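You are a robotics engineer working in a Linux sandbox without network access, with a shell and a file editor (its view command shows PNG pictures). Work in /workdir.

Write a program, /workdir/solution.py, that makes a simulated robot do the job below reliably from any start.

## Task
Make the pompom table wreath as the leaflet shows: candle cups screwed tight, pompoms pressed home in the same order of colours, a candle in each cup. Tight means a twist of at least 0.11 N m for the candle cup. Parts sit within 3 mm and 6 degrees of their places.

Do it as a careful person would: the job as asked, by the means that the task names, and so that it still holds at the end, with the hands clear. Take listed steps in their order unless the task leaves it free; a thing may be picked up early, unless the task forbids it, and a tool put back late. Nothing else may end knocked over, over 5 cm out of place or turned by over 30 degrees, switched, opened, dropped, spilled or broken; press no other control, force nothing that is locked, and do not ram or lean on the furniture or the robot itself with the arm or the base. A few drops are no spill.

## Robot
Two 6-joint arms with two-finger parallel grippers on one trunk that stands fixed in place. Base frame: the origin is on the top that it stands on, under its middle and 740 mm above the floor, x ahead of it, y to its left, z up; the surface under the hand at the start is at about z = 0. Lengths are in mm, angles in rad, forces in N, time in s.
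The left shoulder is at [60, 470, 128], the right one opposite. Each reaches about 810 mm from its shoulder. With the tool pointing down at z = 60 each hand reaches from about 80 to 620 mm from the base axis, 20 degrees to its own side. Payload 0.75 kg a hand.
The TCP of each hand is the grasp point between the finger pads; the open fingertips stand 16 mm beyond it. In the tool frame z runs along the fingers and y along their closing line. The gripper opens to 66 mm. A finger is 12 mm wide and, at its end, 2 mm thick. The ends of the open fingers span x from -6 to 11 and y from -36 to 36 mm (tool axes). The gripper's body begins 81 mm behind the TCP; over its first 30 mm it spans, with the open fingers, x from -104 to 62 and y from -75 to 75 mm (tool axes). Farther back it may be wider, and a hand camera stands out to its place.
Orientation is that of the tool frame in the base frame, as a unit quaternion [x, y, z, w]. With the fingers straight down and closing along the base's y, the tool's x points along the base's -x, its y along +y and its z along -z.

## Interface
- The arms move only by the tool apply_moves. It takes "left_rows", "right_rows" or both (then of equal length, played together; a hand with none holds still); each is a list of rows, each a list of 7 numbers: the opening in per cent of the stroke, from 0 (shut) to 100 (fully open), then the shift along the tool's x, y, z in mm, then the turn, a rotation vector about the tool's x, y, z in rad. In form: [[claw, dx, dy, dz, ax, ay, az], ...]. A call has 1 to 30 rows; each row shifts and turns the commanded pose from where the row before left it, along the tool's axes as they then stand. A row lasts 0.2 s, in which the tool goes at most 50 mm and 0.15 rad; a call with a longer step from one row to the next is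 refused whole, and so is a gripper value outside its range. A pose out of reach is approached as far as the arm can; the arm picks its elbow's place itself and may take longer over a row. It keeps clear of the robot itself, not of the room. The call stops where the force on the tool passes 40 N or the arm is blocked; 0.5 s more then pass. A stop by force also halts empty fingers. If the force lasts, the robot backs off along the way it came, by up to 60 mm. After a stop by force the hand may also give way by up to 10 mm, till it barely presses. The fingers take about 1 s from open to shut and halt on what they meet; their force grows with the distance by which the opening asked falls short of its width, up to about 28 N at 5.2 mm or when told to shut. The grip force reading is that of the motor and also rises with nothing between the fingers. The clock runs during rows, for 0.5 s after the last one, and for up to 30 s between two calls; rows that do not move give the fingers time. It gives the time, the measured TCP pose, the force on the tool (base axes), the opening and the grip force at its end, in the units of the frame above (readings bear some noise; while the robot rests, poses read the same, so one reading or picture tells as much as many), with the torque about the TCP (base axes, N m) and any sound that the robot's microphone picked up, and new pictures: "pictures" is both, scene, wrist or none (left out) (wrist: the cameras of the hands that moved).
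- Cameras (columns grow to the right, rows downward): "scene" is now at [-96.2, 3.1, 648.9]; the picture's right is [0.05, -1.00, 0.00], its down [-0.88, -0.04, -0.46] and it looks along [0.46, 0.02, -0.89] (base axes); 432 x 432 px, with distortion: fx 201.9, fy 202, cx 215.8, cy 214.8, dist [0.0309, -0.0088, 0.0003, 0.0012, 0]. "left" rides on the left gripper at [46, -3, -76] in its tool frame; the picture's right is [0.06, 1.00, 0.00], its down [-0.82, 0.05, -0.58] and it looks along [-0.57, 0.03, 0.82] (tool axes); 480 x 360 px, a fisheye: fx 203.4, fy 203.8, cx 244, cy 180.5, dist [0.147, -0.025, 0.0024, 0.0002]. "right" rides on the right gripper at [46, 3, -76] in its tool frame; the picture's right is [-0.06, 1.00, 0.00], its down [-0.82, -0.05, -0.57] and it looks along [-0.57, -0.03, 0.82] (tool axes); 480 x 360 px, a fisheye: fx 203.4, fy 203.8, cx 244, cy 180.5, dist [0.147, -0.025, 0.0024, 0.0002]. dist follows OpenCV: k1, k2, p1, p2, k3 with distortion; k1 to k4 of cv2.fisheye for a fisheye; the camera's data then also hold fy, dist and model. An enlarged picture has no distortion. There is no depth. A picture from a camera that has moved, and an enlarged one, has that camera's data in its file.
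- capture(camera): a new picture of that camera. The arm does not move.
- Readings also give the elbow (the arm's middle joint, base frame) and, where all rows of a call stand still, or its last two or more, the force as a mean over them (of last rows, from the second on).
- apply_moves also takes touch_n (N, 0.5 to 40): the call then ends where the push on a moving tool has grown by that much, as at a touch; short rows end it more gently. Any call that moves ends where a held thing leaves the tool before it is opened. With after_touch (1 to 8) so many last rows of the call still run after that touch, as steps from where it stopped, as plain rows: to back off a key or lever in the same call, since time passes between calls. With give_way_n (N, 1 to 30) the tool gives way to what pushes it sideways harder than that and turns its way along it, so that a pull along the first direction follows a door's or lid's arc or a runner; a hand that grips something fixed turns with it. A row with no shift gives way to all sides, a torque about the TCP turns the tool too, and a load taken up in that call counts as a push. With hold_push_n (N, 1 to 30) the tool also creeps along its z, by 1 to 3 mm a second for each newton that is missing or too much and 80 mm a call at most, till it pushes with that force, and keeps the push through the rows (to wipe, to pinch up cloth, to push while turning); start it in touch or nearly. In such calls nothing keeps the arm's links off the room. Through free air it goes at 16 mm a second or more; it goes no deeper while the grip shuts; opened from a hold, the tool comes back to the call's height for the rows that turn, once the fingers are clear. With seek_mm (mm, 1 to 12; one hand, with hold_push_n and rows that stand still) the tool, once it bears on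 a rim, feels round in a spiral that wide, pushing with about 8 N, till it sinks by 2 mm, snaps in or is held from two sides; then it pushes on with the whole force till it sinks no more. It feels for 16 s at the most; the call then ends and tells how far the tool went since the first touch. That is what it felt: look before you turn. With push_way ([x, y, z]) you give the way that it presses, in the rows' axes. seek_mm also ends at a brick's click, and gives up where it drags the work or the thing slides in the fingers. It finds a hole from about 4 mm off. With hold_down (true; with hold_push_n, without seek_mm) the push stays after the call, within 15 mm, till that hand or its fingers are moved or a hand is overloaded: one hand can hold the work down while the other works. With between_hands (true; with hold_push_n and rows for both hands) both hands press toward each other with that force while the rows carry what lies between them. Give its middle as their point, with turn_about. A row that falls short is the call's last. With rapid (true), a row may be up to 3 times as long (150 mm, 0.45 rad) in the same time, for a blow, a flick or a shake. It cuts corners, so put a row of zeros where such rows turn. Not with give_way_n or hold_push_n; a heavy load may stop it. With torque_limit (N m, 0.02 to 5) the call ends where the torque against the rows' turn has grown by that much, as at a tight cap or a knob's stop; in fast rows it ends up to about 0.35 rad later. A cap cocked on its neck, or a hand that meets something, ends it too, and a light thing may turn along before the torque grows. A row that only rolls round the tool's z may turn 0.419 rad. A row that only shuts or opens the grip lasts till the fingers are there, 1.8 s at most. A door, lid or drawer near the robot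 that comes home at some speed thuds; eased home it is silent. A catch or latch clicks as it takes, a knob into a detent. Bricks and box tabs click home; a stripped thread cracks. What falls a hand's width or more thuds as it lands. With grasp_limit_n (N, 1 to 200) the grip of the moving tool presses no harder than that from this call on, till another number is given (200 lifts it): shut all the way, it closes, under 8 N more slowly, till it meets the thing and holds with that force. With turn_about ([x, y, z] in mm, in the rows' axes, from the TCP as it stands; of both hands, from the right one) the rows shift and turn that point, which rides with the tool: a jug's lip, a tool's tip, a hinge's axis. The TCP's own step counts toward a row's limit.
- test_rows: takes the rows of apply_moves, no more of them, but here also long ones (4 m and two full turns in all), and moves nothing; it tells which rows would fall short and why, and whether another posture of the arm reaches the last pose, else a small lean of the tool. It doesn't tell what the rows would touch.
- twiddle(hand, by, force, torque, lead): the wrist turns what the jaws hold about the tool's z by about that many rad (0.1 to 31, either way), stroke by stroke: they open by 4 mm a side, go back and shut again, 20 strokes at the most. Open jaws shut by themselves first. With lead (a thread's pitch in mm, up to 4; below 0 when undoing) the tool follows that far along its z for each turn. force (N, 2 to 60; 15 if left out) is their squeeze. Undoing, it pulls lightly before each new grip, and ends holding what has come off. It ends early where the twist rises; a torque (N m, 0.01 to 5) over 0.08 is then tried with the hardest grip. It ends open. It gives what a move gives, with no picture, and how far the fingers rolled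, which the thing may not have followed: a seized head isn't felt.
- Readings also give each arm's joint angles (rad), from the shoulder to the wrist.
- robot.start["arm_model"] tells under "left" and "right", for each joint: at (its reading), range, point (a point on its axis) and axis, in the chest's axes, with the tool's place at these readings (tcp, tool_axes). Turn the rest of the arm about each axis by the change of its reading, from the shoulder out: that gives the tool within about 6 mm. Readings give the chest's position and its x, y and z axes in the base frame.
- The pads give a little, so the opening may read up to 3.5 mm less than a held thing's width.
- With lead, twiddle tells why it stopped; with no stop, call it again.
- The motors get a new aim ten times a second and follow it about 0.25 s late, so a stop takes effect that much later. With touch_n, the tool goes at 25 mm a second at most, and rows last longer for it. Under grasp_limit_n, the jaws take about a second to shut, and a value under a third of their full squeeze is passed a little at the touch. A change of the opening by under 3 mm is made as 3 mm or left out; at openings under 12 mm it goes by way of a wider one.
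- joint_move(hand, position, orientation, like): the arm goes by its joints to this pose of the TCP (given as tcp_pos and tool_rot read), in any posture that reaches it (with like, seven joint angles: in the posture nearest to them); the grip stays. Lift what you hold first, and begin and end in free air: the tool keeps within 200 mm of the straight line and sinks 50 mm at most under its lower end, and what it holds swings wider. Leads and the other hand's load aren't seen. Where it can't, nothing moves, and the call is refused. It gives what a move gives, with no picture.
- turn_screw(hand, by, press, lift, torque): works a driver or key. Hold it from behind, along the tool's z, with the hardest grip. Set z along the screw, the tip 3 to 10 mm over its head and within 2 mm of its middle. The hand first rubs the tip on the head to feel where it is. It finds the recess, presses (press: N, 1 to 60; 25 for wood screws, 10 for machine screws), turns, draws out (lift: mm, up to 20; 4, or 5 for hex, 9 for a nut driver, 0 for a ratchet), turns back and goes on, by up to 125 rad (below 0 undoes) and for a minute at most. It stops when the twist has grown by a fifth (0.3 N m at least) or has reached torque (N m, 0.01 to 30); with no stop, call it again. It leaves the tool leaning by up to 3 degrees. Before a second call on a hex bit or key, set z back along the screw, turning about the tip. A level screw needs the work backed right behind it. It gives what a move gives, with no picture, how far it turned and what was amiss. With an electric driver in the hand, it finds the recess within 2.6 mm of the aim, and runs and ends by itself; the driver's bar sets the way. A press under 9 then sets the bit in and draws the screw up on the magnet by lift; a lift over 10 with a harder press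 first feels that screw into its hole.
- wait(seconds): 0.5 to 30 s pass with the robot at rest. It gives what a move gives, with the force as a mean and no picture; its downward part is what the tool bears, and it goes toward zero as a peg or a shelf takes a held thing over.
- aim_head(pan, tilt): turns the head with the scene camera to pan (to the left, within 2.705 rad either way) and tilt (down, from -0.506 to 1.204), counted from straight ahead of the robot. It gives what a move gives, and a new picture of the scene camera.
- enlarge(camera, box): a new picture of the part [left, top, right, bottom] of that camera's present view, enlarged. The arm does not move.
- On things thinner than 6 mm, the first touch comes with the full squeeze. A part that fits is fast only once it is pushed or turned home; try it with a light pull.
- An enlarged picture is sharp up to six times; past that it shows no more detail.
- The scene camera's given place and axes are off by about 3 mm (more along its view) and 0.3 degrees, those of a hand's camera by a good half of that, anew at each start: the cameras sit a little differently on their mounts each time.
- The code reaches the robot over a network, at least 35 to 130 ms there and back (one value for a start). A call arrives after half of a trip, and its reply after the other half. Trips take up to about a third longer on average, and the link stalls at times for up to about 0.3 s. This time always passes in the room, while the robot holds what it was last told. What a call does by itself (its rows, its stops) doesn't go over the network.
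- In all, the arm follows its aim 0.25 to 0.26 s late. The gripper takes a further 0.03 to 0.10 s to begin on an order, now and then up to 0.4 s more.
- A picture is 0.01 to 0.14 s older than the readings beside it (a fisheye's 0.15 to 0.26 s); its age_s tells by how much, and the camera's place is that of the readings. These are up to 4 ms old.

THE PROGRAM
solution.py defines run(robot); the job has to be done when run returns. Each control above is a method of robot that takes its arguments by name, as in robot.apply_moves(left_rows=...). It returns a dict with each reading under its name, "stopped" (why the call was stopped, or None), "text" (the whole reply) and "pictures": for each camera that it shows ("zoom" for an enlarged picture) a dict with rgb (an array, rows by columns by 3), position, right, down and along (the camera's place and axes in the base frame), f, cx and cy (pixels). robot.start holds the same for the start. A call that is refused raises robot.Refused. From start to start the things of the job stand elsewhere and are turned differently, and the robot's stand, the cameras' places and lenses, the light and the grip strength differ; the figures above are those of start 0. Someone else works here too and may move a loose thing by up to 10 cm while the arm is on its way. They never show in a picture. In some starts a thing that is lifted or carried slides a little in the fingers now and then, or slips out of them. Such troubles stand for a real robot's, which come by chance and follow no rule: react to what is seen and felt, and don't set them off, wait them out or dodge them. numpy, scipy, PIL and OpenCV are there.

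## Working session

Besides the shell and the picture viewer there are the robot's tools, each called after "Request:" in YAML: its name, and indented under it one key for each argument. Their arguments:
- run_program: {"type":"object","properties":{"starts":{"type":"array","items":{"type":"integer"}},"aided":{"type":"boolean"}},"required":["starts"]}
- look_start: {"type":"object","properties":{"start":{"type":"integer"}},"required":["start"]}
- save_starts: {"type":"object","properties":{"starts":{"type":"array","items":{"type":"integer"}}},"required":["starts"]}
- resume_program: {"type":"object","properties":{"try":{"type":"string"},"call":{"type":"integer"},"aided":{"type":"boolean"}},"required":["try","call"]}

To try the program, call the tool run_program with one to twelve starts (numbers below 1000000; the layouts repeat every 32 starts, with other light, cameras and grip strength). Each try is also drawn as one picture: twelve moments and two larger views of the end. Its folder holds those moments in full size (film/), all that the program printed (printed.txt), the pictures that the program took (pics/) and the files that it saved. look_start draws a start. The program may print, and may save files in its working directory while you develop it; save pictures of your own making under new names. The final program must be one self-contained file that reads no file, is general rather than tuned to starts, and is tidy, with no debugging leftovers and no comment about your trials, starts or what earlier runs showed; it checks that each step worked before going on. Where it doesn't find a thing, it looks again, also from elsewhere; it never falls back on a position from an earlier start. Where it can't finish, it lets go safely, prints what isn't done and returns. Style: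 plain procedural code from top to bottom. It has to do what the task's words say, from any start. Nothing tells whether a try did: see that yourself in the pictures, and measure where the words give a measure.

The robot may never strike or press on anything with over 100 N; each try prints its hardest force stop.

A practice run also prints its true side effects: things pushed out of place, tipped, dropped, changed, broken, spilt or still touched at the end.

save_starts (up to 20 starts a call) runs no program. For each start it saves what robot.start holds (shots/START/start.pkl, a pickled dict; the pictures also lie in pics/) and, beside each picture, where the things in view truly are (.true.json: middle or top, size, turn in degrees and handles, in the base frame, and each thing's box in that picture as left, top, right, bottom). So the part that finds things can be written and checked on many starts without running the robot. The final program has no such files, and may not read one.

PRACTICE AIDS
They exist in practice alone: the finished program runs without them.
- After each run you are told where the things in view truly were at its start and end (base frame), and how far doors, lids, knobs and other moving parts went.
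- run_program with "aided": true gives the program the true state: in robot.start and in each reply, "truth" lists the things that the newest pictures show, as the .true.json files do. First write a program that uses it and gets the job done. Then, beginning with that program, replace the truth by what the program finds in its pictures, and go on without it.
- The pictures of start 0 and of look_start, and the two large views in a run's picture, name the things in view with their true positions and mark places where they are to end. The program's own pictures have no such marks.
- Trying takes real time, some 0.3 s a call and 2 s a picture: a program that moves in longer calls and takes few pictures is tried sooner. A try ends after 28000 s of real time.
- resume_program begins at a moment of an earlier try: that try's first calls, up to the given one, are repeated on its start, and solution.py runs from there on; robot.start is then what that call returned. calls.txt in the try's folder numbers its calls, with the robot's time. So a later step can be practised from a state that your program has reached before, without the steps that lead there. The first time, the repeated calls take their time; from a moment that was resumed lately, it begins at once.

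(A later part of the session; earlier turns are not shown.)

```bash
cd /workdir && ls && wc -l src/*.py dev/*.py && cat mk.sh && cat src/a_geom.py src/b_move.py
```

```text
dev
mk.sh
pics
runs
shots
solution.py
src
start0
t_list.py
v
  180 src/a_geom.py
  165 src/b_move.py
  195 src/c_calib.py
   45 dev/ba.py
   56 dev/cam0.py
   19 dev/common.py
   16 dev/e10.py
   26 dev/e2.py
   28 dev/e3.py
   16 dev/e4.py
   41 dev/e5.py
  117 dev/e6.py
  101 dev/e7.py
   91 dev/e8.py
   25 dev/e9.py
   22 dev/h6.py
   30 dev/h8.py
   31 dev/kin0.py
   35 dev/logwrap.py
   34 dev/stiff.py
   37 dev/util.py
 1310 total
#!/bin/bash
# usage: mk.sh extra files...
cat src/*.py "$@" dev/logwrap.py > solution.py
from types import SimpleNamespace

import cv2
import numpy as np
from scipy.linalg import block_diag
from scipy.spatial.transform import Rotation

UP = np.array([0.0, 0.0, 1.0])
SIDE = {"left": 1.0, "right": -1.0}

# The arm: link lengths and joint ranges (waist, shoulder, elbow, forearm, pitch, roll).
UPPER_ARM = np.array([60.0, 0.0, 300.0])
FOREARM = 300.0
HAND = 200.0
Q_LOW = np.array([-3.05, -1.81, 0.035, -3.05, -1.83, -3.05])
Q_HIGH = np.array([3.05, 1.22, 3.10, 3.05, 2.19, 3.05])
STROKE = 66.0


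def unit(v):
    v = np.asarray(v, float)
    return v / np.maximum(np.linalg.norm(v, axis=-1, keepdims=True), 1e-12)


def norm(v):
    return np.linalg.norm(v, axis=-1)


def turn(vector):
    return Rotation.from_rotvec(vector).as_matrix()


def turn_between(a, b):
    """Rotation vector that takes the frame a to the frame b."""
    return Rotation.from_matrix(b @ np.swapaxes(a, -1, -2)).as_rotvec()


def angle_between(a, b):
    return np.arccos(np.clip((unit(a) * unit(b)).sum(-1), -1, 1))


def about_y(a):
    c, s, o = np.cos(a), np.sin(a), np.zeros_like(a)
    return np.stack([c, o, s, o, o + 1, o, -s, o, c], -1).reshape(np.shape(a) + (3, 3))


def about_z(a):
    c, s, o = np.cos(a), np.sin(a), np.zeros_like(a)
    return np.stack([c, -s, o, s, c, o, o, o, o + 1], -1).reshape(np.shape(a) + (3, 3))


def shoulder_of(hand):
    return np.array([60.0, 470.0 * SIDE[hand], 128.0])


def chain(hand, q):
    """Tool frame, TCP, elbow, wrist and joint axes for joint angles of shape (..., 6)."""
    q, s = np.asarray(q, float), SIDE[hand]
    waist = about_z(-s * q[..., 0])
    upper = waist @ about_y(q[..., 1])
    fore = upper @ about_y(q[..., 2])
    twisted = fore @ about_z(-s * q[..., 3])
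    frame = twisted @ about_y(q[..., 4]) @ about_z(-s * q[..., 5])
    elbow = shoulder_of(hand) + upper @ UPPER_ARM
    wrist = elbow + FOREARM * fore[..., 2]
    axes = [-s * waist[..., 2], waist[..., 1], waist[..., 1], -s * fore[..., 2], twisted[..., 1], -s * frame[..., 2]]
    return frame, wrist + HAND * frame[..., 2], elbow, wrist, np.stack(axes, -2)


def jacobian(hand, q, point=None):
    _, tcp, elbow, wrist, axes = chain(hand, q)
    pivots = np.array([shoulder_of(hand)] * 2 + [elbow] + [wrist] * 3)
    return np.r_[np.cross(axes, (tcp if point is None else point) - pivots).T, axes.T]


def solve_joints(hand, frame, tcp):
    """Joint angles with the elbow up and the wrist bent forward; NaN where out of reach."""
    s, upper = SIDE[hand], norm(UPPER_ARM)
    bend = np.arctan2(UPPER_ARM[0], UPPER_ARM[2])
    w = tcp - HAND * frame[..., 2] - shoulder_of(hand)
    out, heading = np.hypot(w[..., 0], w[..., 1]), np.arctan2(w[..., 1], w[..., 0])
    cosine = (out ** 2 + w[..., 2] ** 2 - upper ** 2 - FOREARM ** 2) / (2 * upper * FOREARM)
    knee = np.arccos(np.where(np.abs(cosine) <= 1, cosine, np.nan))
    lean = np.arctan2(out, w[..., 2]) - np.arctan2(FOREARM * np.sin(knee), upper + FOREARM * np.cos(knee))
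    m = np.swapaxes(about_z(heading) @ about_y(lean + knee), -1, -2) @ frame
    return np.stack([-s * heading, lean - bend, knee + bend, -s * np.arctan2(m[..., 1, 2], m[..., 0, 2]),
                     np.arccos(np.clip(m[..., 2, 2], -1, 1)), -s * np.arctan2(m[..., 2, 1], -m[..., 2, 0])], -1)


def weight_torque(hand, q):
    """Torque (N m) that the arm's own weight puts on each joint."""
    frame, _, elbow, wrist, axes = chain(hand, q)
    base = shoulder_of(hand)
    masses = [(0.8, (base + elbow) / 2), (0.7, (elbow + wrist) / 2), (0.9, wrist + 85 * frame[..., 2])]
    torques = []
    for joint, (pivot, first) in enumerate([(base, 0), (base, 0), (elbow, 1), (wrist, 2), (wrist, 2), (wrist, 2)]):
        lever = sum(mass * (centre - pivot) for mass, centre in masses[first:])
        torques.append(0.00981 * (np.cross(lever, -UP) * axes[..., joint, :]).sum(-1))
    return np.stack(torques, -1)


def tool_frame(heading, tilt=0.0, lean=0.0):
    """Fingers down with the camera looking toward heading, then swung forward by tilt and sideways by lean."""
    heading, tilt, lean = np.broadcast_arrays(*[np.asarray(a, float) for a in (heading, tilt, lean)])
    sideways = about_z(np.array(-np.pi / 2)) @ about_y(lean) @ about_z(np.array(np.pi / 2))
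    return about_z(heading) @ sideways @ about_y(np.pi - tilt)


# A view is a picture as the robot gives it, with the camera's true frame and place added.

def given_frame(picture):
    u, _, vt = np.linalg.svd(np.array([picture["right"], picture["down"], picture["along"]], float).T)
    return u @ vt


def project(view, points):
    c = (np.asarray(points, float) - view["eye"]) @ view["frame"]
    model, k = view.get("model"), view.get("dist")
    if model == "fisheye":
        radius = np.hypot(c[..., 0], c[..., 1]) + 1e-12
        angle = np.arctan2(radius, c[..., 2])
        a2 = np.minimum(angle * angle, 3.0)
        scale = angle * (1 + a2 * (k[0] + a2 * (k[1] + a2 * (k[2] + a2 * k[3])))) / radius
        x, y = c[..., 0] * scale, c[..., 1] * scale
    else:
        depth = np.maximum(c[..., 2], 1e-3)
        x, y = c[..., 0] / depth, c[..., 1] / depth
        if model == "radial":
            r2 = np.minimum(x * x + y * y, 3.0)
            scale = 1 + r2 * (k[0] + r2 * (k[1] + r2 * k[4]))
            x, y = (x * scale + 2 * k[2] * x * y + k[3] * (r2 + 2 * x * x),
                    y * scale + k[2] * (r2 + 2 * y * y) + 2 * k[3] * x * y)
    return np.stack([view["f"] * x + view["cx"], view.get("fy", view["f"]) * y + view["cy"]], -1)


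def rays(view, pixels):
    pixels = np.asarray(pixels, float)
    model, k = view.get("model"), view.get("dist")
    x = (pixels[..., 0] - view["cx"]) / view["f"]
    y = (pixels[..., 1] - view["cy"]) / view.get("fy", view["f"])
    if model == "fisheye":
        radius = np.hypot(x, y) + 1e-12
        angle = radius
        for _ in range(10):
            a2 = angle * angle
            angle = radius / (1 + a2 * (k[0] + a2 * (k[1] + a2 * (k[2] + a2 * k[3]))))
        local = np.stack([x / radius * np.sin(angle), y / radius * np.sin(angle), np.cos(angle)], -1)
    else:
        x0, y0 = x, y
        for _ in range(8 if model == "radial" else 0):
            r2 = x * x + y * y
            scale = 1 + r2 * (k[0] + r2 * (k[1] + r2 * k[4]))
            x, y = ((x0 - 2 * k[2] * x * y - k[3] * (r2 + 2 * x * x)) / scale,
                    (y0 - k[2] * (r2 + 2 * y * y) - 2 * k[3] * x * y) / scale)
        local = unit(np.stack([x, y, np.ones_like(x)], -1))
    return local @ view["frame"].T


def at_height(view, pixels, z):
    ray = rays(view, pixels)
    return view["eye"] + ray * ((z - view["eye"][2]) / np.minimum(ray[..., 2], -1e-6))[..., None]


def sample(image, pixels):
    """Image values at pixel places of any shape; zero outside the image."""
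    pixels = np.asarray(pixels, np.float32)
    flat = np.clip(pixels.reshape(-1, 2), -9, 9999)
    padded = np.zeros((-(-len(flat) // 256) * 256, 2), np.float32)
    padded[:len(flat)] = flat
    grid = padded.reshape(-1, 256, 2)
    values = cv2.remap(image, grid[..., 0], grid[..., 1], cv2.INTER_LINEAR)
    return values.reshape((-1,) + image.shape[2:])[:len(flat)].reshape(pixels.shape[:-1] + image.shape[2:])


def in_picture(view, pixels, border=2):
    rows, columns = view["rgb"].shape[:2]
    return ((pixels[..., 0] > border) & (pixels[..., 0] < columns - 1 - border)
            & (pixels[..., 1] > border) & (pixels[..., 1] < rows - 1 - border))


# ---------------------------------------------------------------------------------------------------------------------
# Moving an arm. Its error model is a vector: joint zeros, hand camera shift and turn, base shift, flex under the
# arm's weight, and the play that the joints have taken up in the present posture.

ZEROS, EYE_SHIFT, EYE_TURN, BASE_SHIFT, FLEX, PLAY = (slice(0, 6), slice(6, 9), slice(9, 12), slice(12, 15),
                                                       slice(15, 18), slice(18, 24))
ERROR_SPREAD = np.array([0.025, 0.025, 0.025, 0.06, 0.04, 0.06] + [1.5] * 3 + [0.003] * 3 + [4.0, 4.0, 1.5]
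                        + [0.001, 0.002, 0.008] + [0.0006, 0.0006, 0.0008, 0.0015, 0.0012, 0.0015])
SAG = np.array([0.0, 2.9, 2.3, 12.0, 12.0, 0.0]) / 1000
GIVE = np.array([7.5, 2.9, 2.3, 18.0, 12.0, 40.0]) / 1000
FRICTION = np.array([4.0, 12.5, 5.0, 2.5, 3.5, 4.5]) / 1000


def make_arm(robot, hand):
    arm = SimpleNamespace(robot=robot, hand=hand, error=np.zeros(24), spread=np.diag(ERROR_SPREAD ** 2),
                          q=None, aim=None, claw=100.0, load=None, gains=None)
    take_reading(arm, robot.start)
    frame, tcp = chain(hand, arm.q)[:2]
    picture = robot.start["pictures"][hand]
    arm.mount_frame = frame.T @ given_frame(picture)
    arm.mount = frame.T @ (np.array(picture["position"]) - tcp)
    return arm


def take_reading(arm, reply):
    """Joint angles from the joint and pose readings together, which is finer than either."""
    hand = arm.hand
    q = np.delete(np.array(reply[hand + "_joint angles"], float), 2)
    frame, tcp = chain(hand, q)[:2]
    miss = np.r_[reply[hand + "_tcp_pos"] - tcp,
                 turn_between(frame, Rotation.from_quat(reply[hand + "_tool_rot"]).as_matrix())]
    weight = np.array([10.0] * 3 + [1600.0] * 3)
    rows = np.r_[jacobian(hand, q) * weight[:, None], 1600 * np.eye(6)]
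    q = q + np.linalg.lstsq(rows, np.r_[miss * weight, np.zeros(6)], rcond=None)[0]
    if arm.q is not None:
        keep = np.ones(24)
        keep[PLAY] = np.exp(-norm(q - arm.q) / 0.3)
        arm.error = arm.error * keep
        arm.spread = arm.spread * np.outer(keep, keep) + np.diag((1 - keep ** 2) * ERROR_SPREAD ** 2)
    arm.q, arm.reply = q, reply
    arm.width = reply[hand + "_gripper_width"]


def joint_error(arm, q, error):
    flex = np.r_[0.0, error[FLEX], error[FLEX][-1], 0.0]
    return error[ZEROS] + error[PLAY] + flex * weight_torque(arm.hand, q)


def tool_pose(arm, q=None, error=None):
    """Where the tool truly is at these joint readings."""
    q, error = arm.q if q is None else q, arm.error if error is None else error
    frame, tcp = chain(arm.hand, q + joint_error(arm, q, error))[:2]
    return frame, tcp + error[BASE_SHIFT]


def joints_for(arm, frame, tcp):
    """The joint readings at which the tool truly has this pose."""
    q = solve_joints(arm.hand, frame, tcp - arm.error[BASE_SHIFT])
    return q - joint_error(arm, q, arm.error)


def rest_aim(arm, q):
    return q - SAG * weight_torque(arm.hand, q)


def sync_aim(arm):
    """Tell the arm a known aim at its present pose; needed at first and after it has chosen its own."""
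    frame, tcp = chain(arm.hand, rest_aim(arm, arm.q))[:2]
    like = np.insert(arm.q, 2, 0.0)
    reply = arm.robot.joint_move(hand=arm.hand, position=tcp.tolist(),
                                 orientation=Rotation.from_matrix(frame).as_quat().tolist(), like=like.tolist())
    arm.aim = frame, tcp
    take_reading(arm, reply)


def play_rows(arm, aims, claws, **options):
    """Send the arm through these joint aims, one row each."""
    frames, tcps = chain(arm.hand, np.asarray(aims))[:2]
    rows, (frame, tcp) = [], arm.aim
    for next_frame, next_tcp, claw in zip(frames, tcps, np.broadcast_to(claws, len(tcps))):
        shift, swing = next_tcp - tcp, turn_between(frame, next_frame)
        parts = int(max(norm(shift) / 49, norm(swing) / 0.148)) + 1
        for _ in range(parts):
            rows.append([float(claw)] + (frame.T @ shift / parts).tolist() + (frame.T @ swing / parts).tolist())
            frame = turn(swing / parts) @ frame
        frame, tcp = next_frame, next_tcp
    arm.aim, arm.claw = (frame, tcp), rows[-1][0]
    calls = -(-len(rows) // 30)
    size = -(-len(rows) // calls)
    for first in range(0, len(rows), size):
        last_call = first + size >= len(rows)
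        extras = options if last_call else {k: v for k, v in options.items() if k != "pictures"}
        reply = arm.robot.apply_moves(**{arm.hand + "_rows": rows[first:first + size]}, **extras)
        take_reading(arm, reply)
        if reply["stopped"]:
            arm.aim = chain(arm.hand, rest_aim(arm, arm.q))[:2]
            break
    return reply


def follow(arm, path, speed=1.0, claw=None, settle=0, **options):
    """Follow a dense joint path, easing in and out and leading each joint by its friction."""
    path = np.vstack([arm.q, path])
    frames, tcps = chain(arm.hand, path)[:2]
    effort = np.maximum.reduce([norm(np.diff(tcps, axis=0)) / 42, norm(turn_between(frames[:-1], frames[1:])) / 0.135,
                                np.abs(np.diff(path, axis=0)).max(1) / 0.2]) / speed + 1e-9
    done = np.r_[0, np.cumsum(effort)]
    ramp = np.array([0.2, 0.5])
    count = int(np.ceil(done[-1]))
    steps = np.r_[0.5, np.ones(max(count - 1, 0)), ramp[::-1]] if done[-1] > 0.4 else np.array([0.7, 0.3])
    marks = np.cumsum(steps) / steps.sum() * done[-1]
    points = np.stack([np.interp(marks, done, path[:, j]) for j in range(6)], -1)
    aims, lead, previous = [], np.zeros(6), path[0]
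    for q in points:
        lead, previous = np.clip(lead + (q - previous) / 0.002, -1, 1), q
        aims.append(rest_aim(arm, q) + FRICTION * lead)
    return play_rows(arm, aims + aims[-1:] * settle, arm.claw if claw is None else claw, **options)


def press_down(arm, frame, tcp, point, force, rows=5, first=0.0, **options):
    """Go to a true pose while bending the soft joints just so that they press straight down with a force."""
    q = joints_for(arm, frame, tcp)
    downward = -jacobian(arm.hand, q, chain(arm.hand, q)[1] + frame @ point)[2] / 1000
    lead = np.clip((q - arm.q) / 0.002 + downward * 10, -1, 1)
    aims = [rest_aim(arm, arm.q + part * (q - arm.q)) + FRICTION * lead + GIVE * downward * (first + part * (force - first))
            for part in np.linspace(0, 1, rows + 1)[1:]]
    return play_rows(arm, aims + aims[-1:] * 2, arm.claw, **options)


def line_path(arm, frame, tcp, start=None):
    """Joint readings along the straight way to a true pose."""
    frame0, tcp0 = start or tool_pose(arm)
    swing = turn_between(frame0, frame)
    count = int(max(norm(tcp - tcp0) / 8, norm(swing) / 0.05)) + 1
    part = np.arange(1, count + 1)[:, None] / count
    return joints_for(arm, turn(part * swing) @ frame0, tcp0 + part * (tcp - tcp0))


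def go_straight(arm, frame, tcp, speed=1.0, **options):
    return follow(arm, line_path(arm, frame, tcp), speed, **options)


def set_claw(arm, width, **options):
    """Open the fingers to a width in mm, or shut them with 0."""
    arm.claw = float(np.clip(100 * width / STROKE, 0, 100))
    reply = arm.robot.apply_moves(**{arm.hand + "_rows": [[arm.claw, 0, 0, 0, 0, 0, 0]]}, **options)
    take_reading(arm, reply)
    return reply


def fine_tune(arm, frame, tcp, point=(0, 0, 0), within=0.6, tries=4):
    """Small corrections until a point of the tool is within a distance, sideways, of where this pose puts it."""
    goal = tcp + frame @ point
    for attempt in range(tries + 1):
        now_frame, now_tcp = tool_pose(arm)
        here = now_tcp + now_frame @ point
        miss = np.r_[goal - here, turn_between(now_frame, frame)]
        if attempt == tries or (norm(miss[:2]) < within and abs(miss[2]) < 3 and norm(miss[3:]) < 0.025):
            return goal - here
        weight = np.array([1, 1, 0.35, 25, 25, 25])
        rows = np.r_[jacobian(arm.hand, arm.q, here) * weight[:, None], np.diag([150.0, 200, 200, 40, 40, 10])]
        step = np.linalg.lstsq(rows, np.r_[miss * weight, np.zeros(6)], rcond=None)[0]
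        follow(arm, [arm.q + step])
```

```bash
cd /workdir && cat src/c_calib.py dev/common.py dev/logwrap.py dev/util.py
```

```text
# ---------------------------------------------------------------------------------------------------------------------
# The kit's board, in its own axes: the origin under the ring's middle, x away from the robot.

BOARD_TOP, RING_TOP, RACK_TOP, STAND_TOP = 9.0, 31.0, 28.0, 34.0
RING_RADIUS, RING_INNER, RING_OUTER = 118.0, 91.0, 145.0
PLACE_ANGLES = np.radians(22.5 * np.arange(16))
PLACES = np.c_[RING_RADIUS * np.cos(PLACE_ANGLES), RING_RADIUS * np.sin(PLACE_ANGLES), np.full(16, RING_TOP)]
STUDS = [2, 6, 10, 14]
RING_HOLES = np.delete(PLACES, STUDS, axis=0)
RACK_HOLES = np.array([[x, y, RACK_TOP] for y in (205, 280, -205, -280) for x in (-115, -40, 35)])


def on_board(world, points):
    return np.asarray(points, float) @ about_z(np.array(world.yaw)).T + world.origin


def on_ring(ring, points):
    return np.asarray(points, float) @ about_z(np.array(ring[2])).T + [ring[0], ring[1], 0]


def all_holes(world, ring):
    return np.r_[on_ring(ring, RING_HOLES), on_board(world, RACK_HOLES)]


def to_board(world, points):
    return (np.asarray(points, float) - world.origin) @ about_z(np.array(world.yaw))


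def plan_grid(middle, half, step, z):
    """Points of a level patch, as an image whose columns run along x and rows along y."""
    xs = middle[0] + np.arange(-half[0], half[0] + step / 2, step)
    ys = middle[1] + np.arange(-half[1], half[1] + step / 2, step)
    return np.stack(np.broadcast_arrays(xs[None, :], ys[:, None], np.array(float(z))), -1)


def disc(radius):
    return cv2.getStructuringElement(cv2.MORPH_ELLIPSE, (2 * int(radius) + 1,) * 2)


def find_holes(view, middle, half):
    """Pixel places of the small dark round spots in the wood, looked for in a plan of the picture."""
    step = 0.75
    grid = plan_grid(middle, half, step, RING_TOP)
    plan = cv2.GaussianBlur(sample(view["rgb"], project(view, grid)).astype(np.float32), (0, 0), 1.0)
    red = plan[..., 0]
    around = cv2.morphologyEx(red, cv2.MORPH_CLOSE, np.ones((19, 19), np.uint8))
    wood = (red > 1.3 * plan[..., 2]) & (plan[..., 1] > 0.62 * red) & (red > 60)
    _, labels, stats, _ = cv2.connectedComponentsWithStats((red < 0.78 * around).astype(np.uint8))
    found = []
    for label, (x, y, w, h, area) in enumerate(stats):
        if not (14 < area < 150 and max(w, h) < 17 and 6 <= x < red.shape[1] - w - 6 and 6 <= y < red.shape[0] - h - 6):
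            continue
        box = slice(y - 6, y + h + 6), slice(x - 6, x + w + 6)
        core = cv2.dilate((labels[box] == label).astype(np.uint8), disc(2))
        rim = cv2.dilate(core, disc(3)) > core
        level = np.median(red[box][rim])
        weight = np.clip(1 - red[box] / level - 0.08, 0, 0.25) * core
        if wood[box][rim].mean() > 0.97 and red[box][rim].min() > 0.75 * level and weight.sum() > 3:
            found.append(np.tensordot(weight, grid[box], 2) / weight.sum())
    found = np.reshape(found, (-1, 3))
    found = found[unit(view["eye"] - found)[:, 2] > 0.38]
    return project(view, found)


def hand_view(arm, picture, error=None):
    error = arm.error if error is None else error
    frame, tcp = tool_pose(arm, error=error)
    return dict(picture, frame=frame @ arm.mount_frame @ turn(error[EYE_TURN]),
                eye=tcp + frame @ (arm.mount + error[EYE_SHIFT]))


def rough_pairs(seen, model):
    """Pair seen hole places with the model's, allowing for a shift, turn and stretch of the whole plan."""
    seen, model = seen[:, 0] + 1j * seen[:, 1], model[:, 0] + 1j * model[:, 1]
    best = (0, None)
    near = np.argwhere(np.abs(seen[:, None] - model) < 50)
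    for i, j in near:
        for k, m in near:
            if k <= i or abs(seen[k] - seen[i]) < 80:
                continue
            stretch = (model[m] - model[j]) / (seen[k] - seen[i])
            if abs(stretch - 1) < 0.2:
                gaps = np.abs((model[j] + stretch * (seen - seen[i]))[:, None] - model)
                score = np.clip(1 - (gaps.min(1) / 9) ** 2, 0, 1).sum() - 3 * abs(stretch - 1)
                if score > best[0]:
                    best = (score, gaps)
    if best[0] < 4.5:
        return np.zeros((0, 2), int)
    return np.c_[np.arange(len(seen)), best[1].argmin(1)][best[1].min(1) < 9]


def fit_errors(predict, error, spread, pixels, noise):
    """Iterated Kalman step: the error vector for which the predicted pixel places are the seen ones."""
    estimate, weight = error, np.ones(len(pixels))
    steps = np.sqrt(np.diag(spread)) * 0.01 + 1e-7
    for _ in range(4):
        here = predict(estimate)
        slope = np.stack([(predict(estimate + d) - here).ravel() / d.sum() for d in np.diag(steps)], -1)
        gain = spread @ slope.T @ np.linalg.inv(slope @ spread @ slope.T + np.diag(np.repeat(noise ** 2 / weight, 2)))
        estimate = error + gain @ ((pixels - here).ravel() + slope @ (estimate - error))
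        misses = norm(predict(estimate) - pixels)
        weight = 1 / (1 + (misses / (3 * noise)) ** 2) ** 2
    return estimate, (np.eye(len(error)) - gain @ slope) @ spread, misses


def learn_from(world, arm, picture):
    """Refine the arm's error model and the ring's place on the holes in a hand picture; gives the true view."""
    view = hand_view(arm, picture)
    model = all_holes(world, world.ring)
    rough = np.trace(arm.spread[ZEROS, ZEROS]) > 0.1 * (ERROR_SPREAD[ZEROS] ** 2).sum()
    pixels = find_holes(view, world.origin, (200, 350))
    seen = at_height(view, pixels, RING_TOP - 1.5)
    if rough:
        pairs = rough_pairs(seen, model)
    else:
        gaps = norm(seen[:, None, :2] - model[:, :2])
        pairs = np.c_[np.arange(len(seen)), gaps.argmin(1)][gaps.min(1) < 12]
    view["holes"] = {}
    if len(pairs):
        def predict(both):
            return project(hand_view(arm, picture, both[3:]), all_holes(world, both[:3])[pairs[:, 1]])

        both, spread, misses = fit_errors(predict, np.r_[world.ring, arm.error], block_diag(world.ring_spread, arm.spread),
                                          pixels[pairs[:, 0]], 0.3)
        if np.median(misses) < 0.8:
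            world.ring, world.ring_spread, arm.error, arm.spread = both[:3], spread[:3, :3], both[3:], spread[3:, 3:]
            view = hand_view(arm, picture)
            view["holes"] = {int(j): pixels[i] for (i, j), miss in zip(pairs, misses) if miss < 2}
        dbg("learn", arm.hand, len(pixels), len(pairs), np.median(misses), misses.max(), "pre", norm(seen[pairs[:, 0], :2] - model[pairs[:, 1], :2]).mean(), 'ring', world.ring * [1, 1, 57.3])
    return view


def ring_touched(world):
    world.ring_spread = world.ring_spread + np.diag([2.0, 2.0, 0.015]) ** 2


def look(world, arm):
    return learn_from(world, arm, arm.robot.capture(camera=arm.hand)["pictures"][arm.hand])


def scene_view(world, picture, error=None):
    error = world.scene_error if error is None else error
    return dict(picture, frame=turn(error[:3]) @ given_frame(picture), eye=np.array(picture["position"]) + error[3:])


def zoom_scene(world, points, margin):
    """An enlarged scene picture that holds these points."""
    pixels = project(world.scene, points)
    middle = (pixels.min(0) + pixels.max(0)) / 2
    half = max((pixels.max(0) - pixels.min(0)).max() / 2 + margin, 36)
    middle = np.clip(middle, half, np.array(world.scene["rgb"].shape[1::-1]) - half)
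    box = np.round(np.r_[middle - half, middle + half]).astype(int).tolist()
    return scene_view(world, world.robot.enlarge(camera="scene", box=box)["pictures"]["zoom"])


def find_board(world):
    """Find the ring in the scene picture, take the board's axes from its holes and true up the scene camera."""
    world.scene_error = np.zeros(6)
    picture = world.robot.capture(camera="scene")["pictures"]["scene"]
    world.scene = scene_view(world, picture)
    step = 4.0
    grid = plan_grid((400, 0), (400, 600), step, RING_TOP)
    plan = sample(picture["rgb"], project(world.scene, grid)).astype(np.float32) + 8
    radius = step * np.hypot(*np.mgrid[-42:43, -42:43])
    band = ((radius > RING_INNER) & (radius < RING_OUTER)).astype(np.float32)
    beside = ((radius > RING_INNER - 35) & (radius < RING_OUTER + 18)) * (1 - band)
    score = cv2.filter2D(np.log(plan[..., 0] / plan[..., 2]), -1, band / band.sum() - beside / beside.sum())
    world.origin, world.yaw = grid[np.unravel_index(score.argmax(), score.shape)] * [1, 1, 0], 0.0
    close = zoom_scene(world, on_board(world, PLACES), 10)
    seen = at_height(close, find_holes(close, world.origin, (150, 150)), RING_TOP)[:, :2]
    seen = seen[np.abs(norm(seen - world.origin[:2]) - RING_RADIUS) < 12]
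    if len(seen) < 7:
        return False
    world.origin[:2] = np.linalg.lstsq(np.c_[2 * seen, np.ones(len(seen))], (seen ** 2).sum(1), rcond=None)[0][:2]
    angles = np.arctan2(*(seen - world.origin[:2]).T[::-1])
    rough = np.angle(np.exp(4j * angles).sum()) / 4
    world.yaw = rough + np.angle(np.exp(16j * (angles - rough)).sum()) / 16
    world.ring, world.ring_spread = np.r_[world.origin[:2], world.yaw], np.diag([0.2, 0.2, 0.001]) ** 2
    model = all_holes(world, world.ring)
    views = [close] + [zoom_scene(world, on_board(world, RACK_HOLES[part]), 10) for part in (slice(6), slice(6, 12))]
    points, directions = [], []
    for view in views:
        pixels = find_holes(view, world.origin, (150, 320))
        gaps = norm(at_height(view, pixels, RING_TOP - 1.5)[:, None, :2] - model[:, :2])
        points += list(model[gaps.argmin(1)][gaps.min(1) < 9])
        directions += list(rays(view, pixels)[gaps.min(1) < 9])
    pixels = project(close, close["eye"] + np.array(directions))
    spread = np.diag(np.array([0.006] * 3 + [5.0] * 3) ** 2)
    world.scene_error, _, misses = fit_errors(lambda e: project(scene_view(world, close, e), points), np.zeros(6), spread,
                                              pixels, 0.4)
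    world.scene = scene_view(world, picture)
    dbg("board", world.origin, world.yaw, len(points), np.median(misses), misses.max(), world.scene_error * [57, 57, 57, 1, 1, 1])
    return np.median(misses) < 1.2


def jgo(arm, frame, tcp, speed=1.0, **o):
    q = joints_for(arm, frame, np.array(tcp, float))
    return follow(arm, arm.q + np.linspace(0, 1, 21)[1:, None] * (q - arm.q), speed, **o)
def park(arm):
    s = SIDE[arm.hand]; jgo(arm, tool_frame(0), [330, s * 520, 250])
def setup(robot, hands=("left", "right")):
    world = SimpleNamespace(robot=robot)
    arms = {h: make_arm(robot, h) for h in SIDE}
    for a in arms.values():
        sync_aim(a); park(a)
    dbg(find_board(world))
    for h in hands:
        a, s = arms[h], SIDE[h]
        for (x, y, z, heading, tilt, lean) in [(-30, 110, 210, -0.6, 0, 0), (0, 90, 160, -2.2, -0.1, 0.0), (-40, 90, 150, -1.0, 0.45, 0.0), (-10, 110, 150, 0.7, 0.1, -0.3),(-20, 220, 200, 0.0, -0.15, 0.0)]:
            r = jgo(a, tool_frame(s * heading, tilt, s * lean), on_board(world, [x, s * y, z]), settle=1, pictures="wrist")
            learn_from(world, a, r["pictures"][h])
        dbg(h, np.degrees(a.error[:6]), a.error[6:9], a.error[12:15], 'sd', np.sqrt(np.diag(a.spread))[6:15])
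        park(a)
    return world, arms

import pickle as _pk, time as _tm, traceback as _tb
class _Log:
    def __init__(s, robot):
        s.r = robot; s.start = robot.start; s.Refused = robot.Refused; s.n = 0
        s.f = open('log.pkl', 'wb'); s.t0 = _tm.time(); s._put('start', {}, robot.start)
    def _put(s, name, kw, r):
        d = {k: v for k, v in r.items() if k != 'pictures'}
        d['pictures'] = {c: {a: b for a, b in p.items() if a != 'rgb'} for c, p in r.get('pictures', {}).items()}
        _pk.dump((s.n, name, kw, d, _tm.time() - s.t0), s.f); s.f.flush()
    def __getattr__(s, name):
        def call(**kw):
            try:
                r = getattr(s.r, name)(**kw)
            except s.Refused as e:
                s.n += 1; s._put(name, kw, {'refused': str(e)}); raise
            s.n += 1; s._put(name, kw, r)
            return r
        return call
_txt = None
def dbg(*a):
    global _txt
    if _txt is None: _txt = open('dbg.txt', 'w')
    import numpy as _np
    a = [_np.round(x, 2).tolist() if isinstance(x, _np.ndarray) else round(float(x), 3) if isinstance(x, (float, _np.floating)) else x for x in a]
    print(f'[{_L.n}]', *a, file=_txt, flush=True)
_run = run
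def run(robot):
    global _L
    _L = _Log(robot)
    try:
        _run(_L)
    except Exception:
        dbg(_tb.format_exc()); print(_tb.format_exc()[-600:])
    dbg('real time', _tm.time() - _L.t0)
import pickle, glob, json, numpy as np, cv2
from PIL import Image
def lastrun(k=1): return sorted(glob.glob('/workdir/runs/*/'))[-k]
def rundir(n): return glob.glob(f'/workdir/runs/{n:03d}_*/')[0]
def loadlog(d):
    out=[]; f=open(d+'log.pkl','rb')
    while True:
        try: out.append(pickle.load(f))
        except EOFError: return out
def pic(d,n,c):
    p=json.load(open(f'{d}pics/{n:03d}_{c}.json'))
    p={k:(np.array(v) if isinstance(v,list) else v) for k,v in p.items()}
    p['rgb']=np.array(Image.open(f'{d}pics/{n:03d}_{c}.png').convert('RGB'))
    return p
def montage(ims,cols,path='/workdir/v/m.png',size=None,labels=None):
    ims=[np.asarray(i) for i in ims]
    ims=[np.dstack([i]*3) if i.ndim==2 else i for i in ims]
    if size: ims=[cv2.resize(i,size,interpolation=cv2.INTER_AREA if i.shape[1]>size[0] else cv2.INTER_CUBIC) for i in ims]
    h=max(i.shape[0] for i in ims); w=max(i.shape[1] for i in ims)
    W=np.zeros((h*((len(ims)+cols-1)//cols),w*cols,3),np.uint8)
    for k,i in enumerate(ims):
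        i=np.ascontiguousarray(i).astype(np.uint8).copy()
        if labels: cv2.putText(i,str(labels[k]),(3,14),0,0.5,(255,255,0),1)
        W[(k//cols)*h:(k//cols)*h+i.shape[0],(k%cols)*w:(k%cols)*w+i.shape[1]]=i
    Image.fromarray(W).save(path)
class Run:
    def __init__(s,d):
        if not d.startswith('/'): d='/workdir/runs/'+d
        d=d.rstrip('/')+'/'; s.d=d; s.log=loadlog(d)
        pre=sorted({int(f.split('/')[-1].split('_')[0]) for f in glob.glob(d+'pics/*.png')})
        withp=[e[0] for e in s.log if e[3].get('pictures')]
        s.pre=dict(zip(withp,pre)); s.by={e[0]:e for e in s.log}
        if len(withp)!=len(pre): print('picture count differs',len(withp),len(pre))
    def pic(s,n,c=None):
        ps=s.by[n][3]['pictures']; c=c or list(ps)[0]
        p=dict(ps[c]); p['rgb']=np.array(Image.open(glob.glob(f'{s.d}pics/{s.pre[n]:03d}_{c}.png')[0]).convert('RGB')); return p
    def pics(s,cam=None): return [(n,c) for n in s.pre for c in s.by[n][3]['pictures'] if cam is None or c==cam]
```

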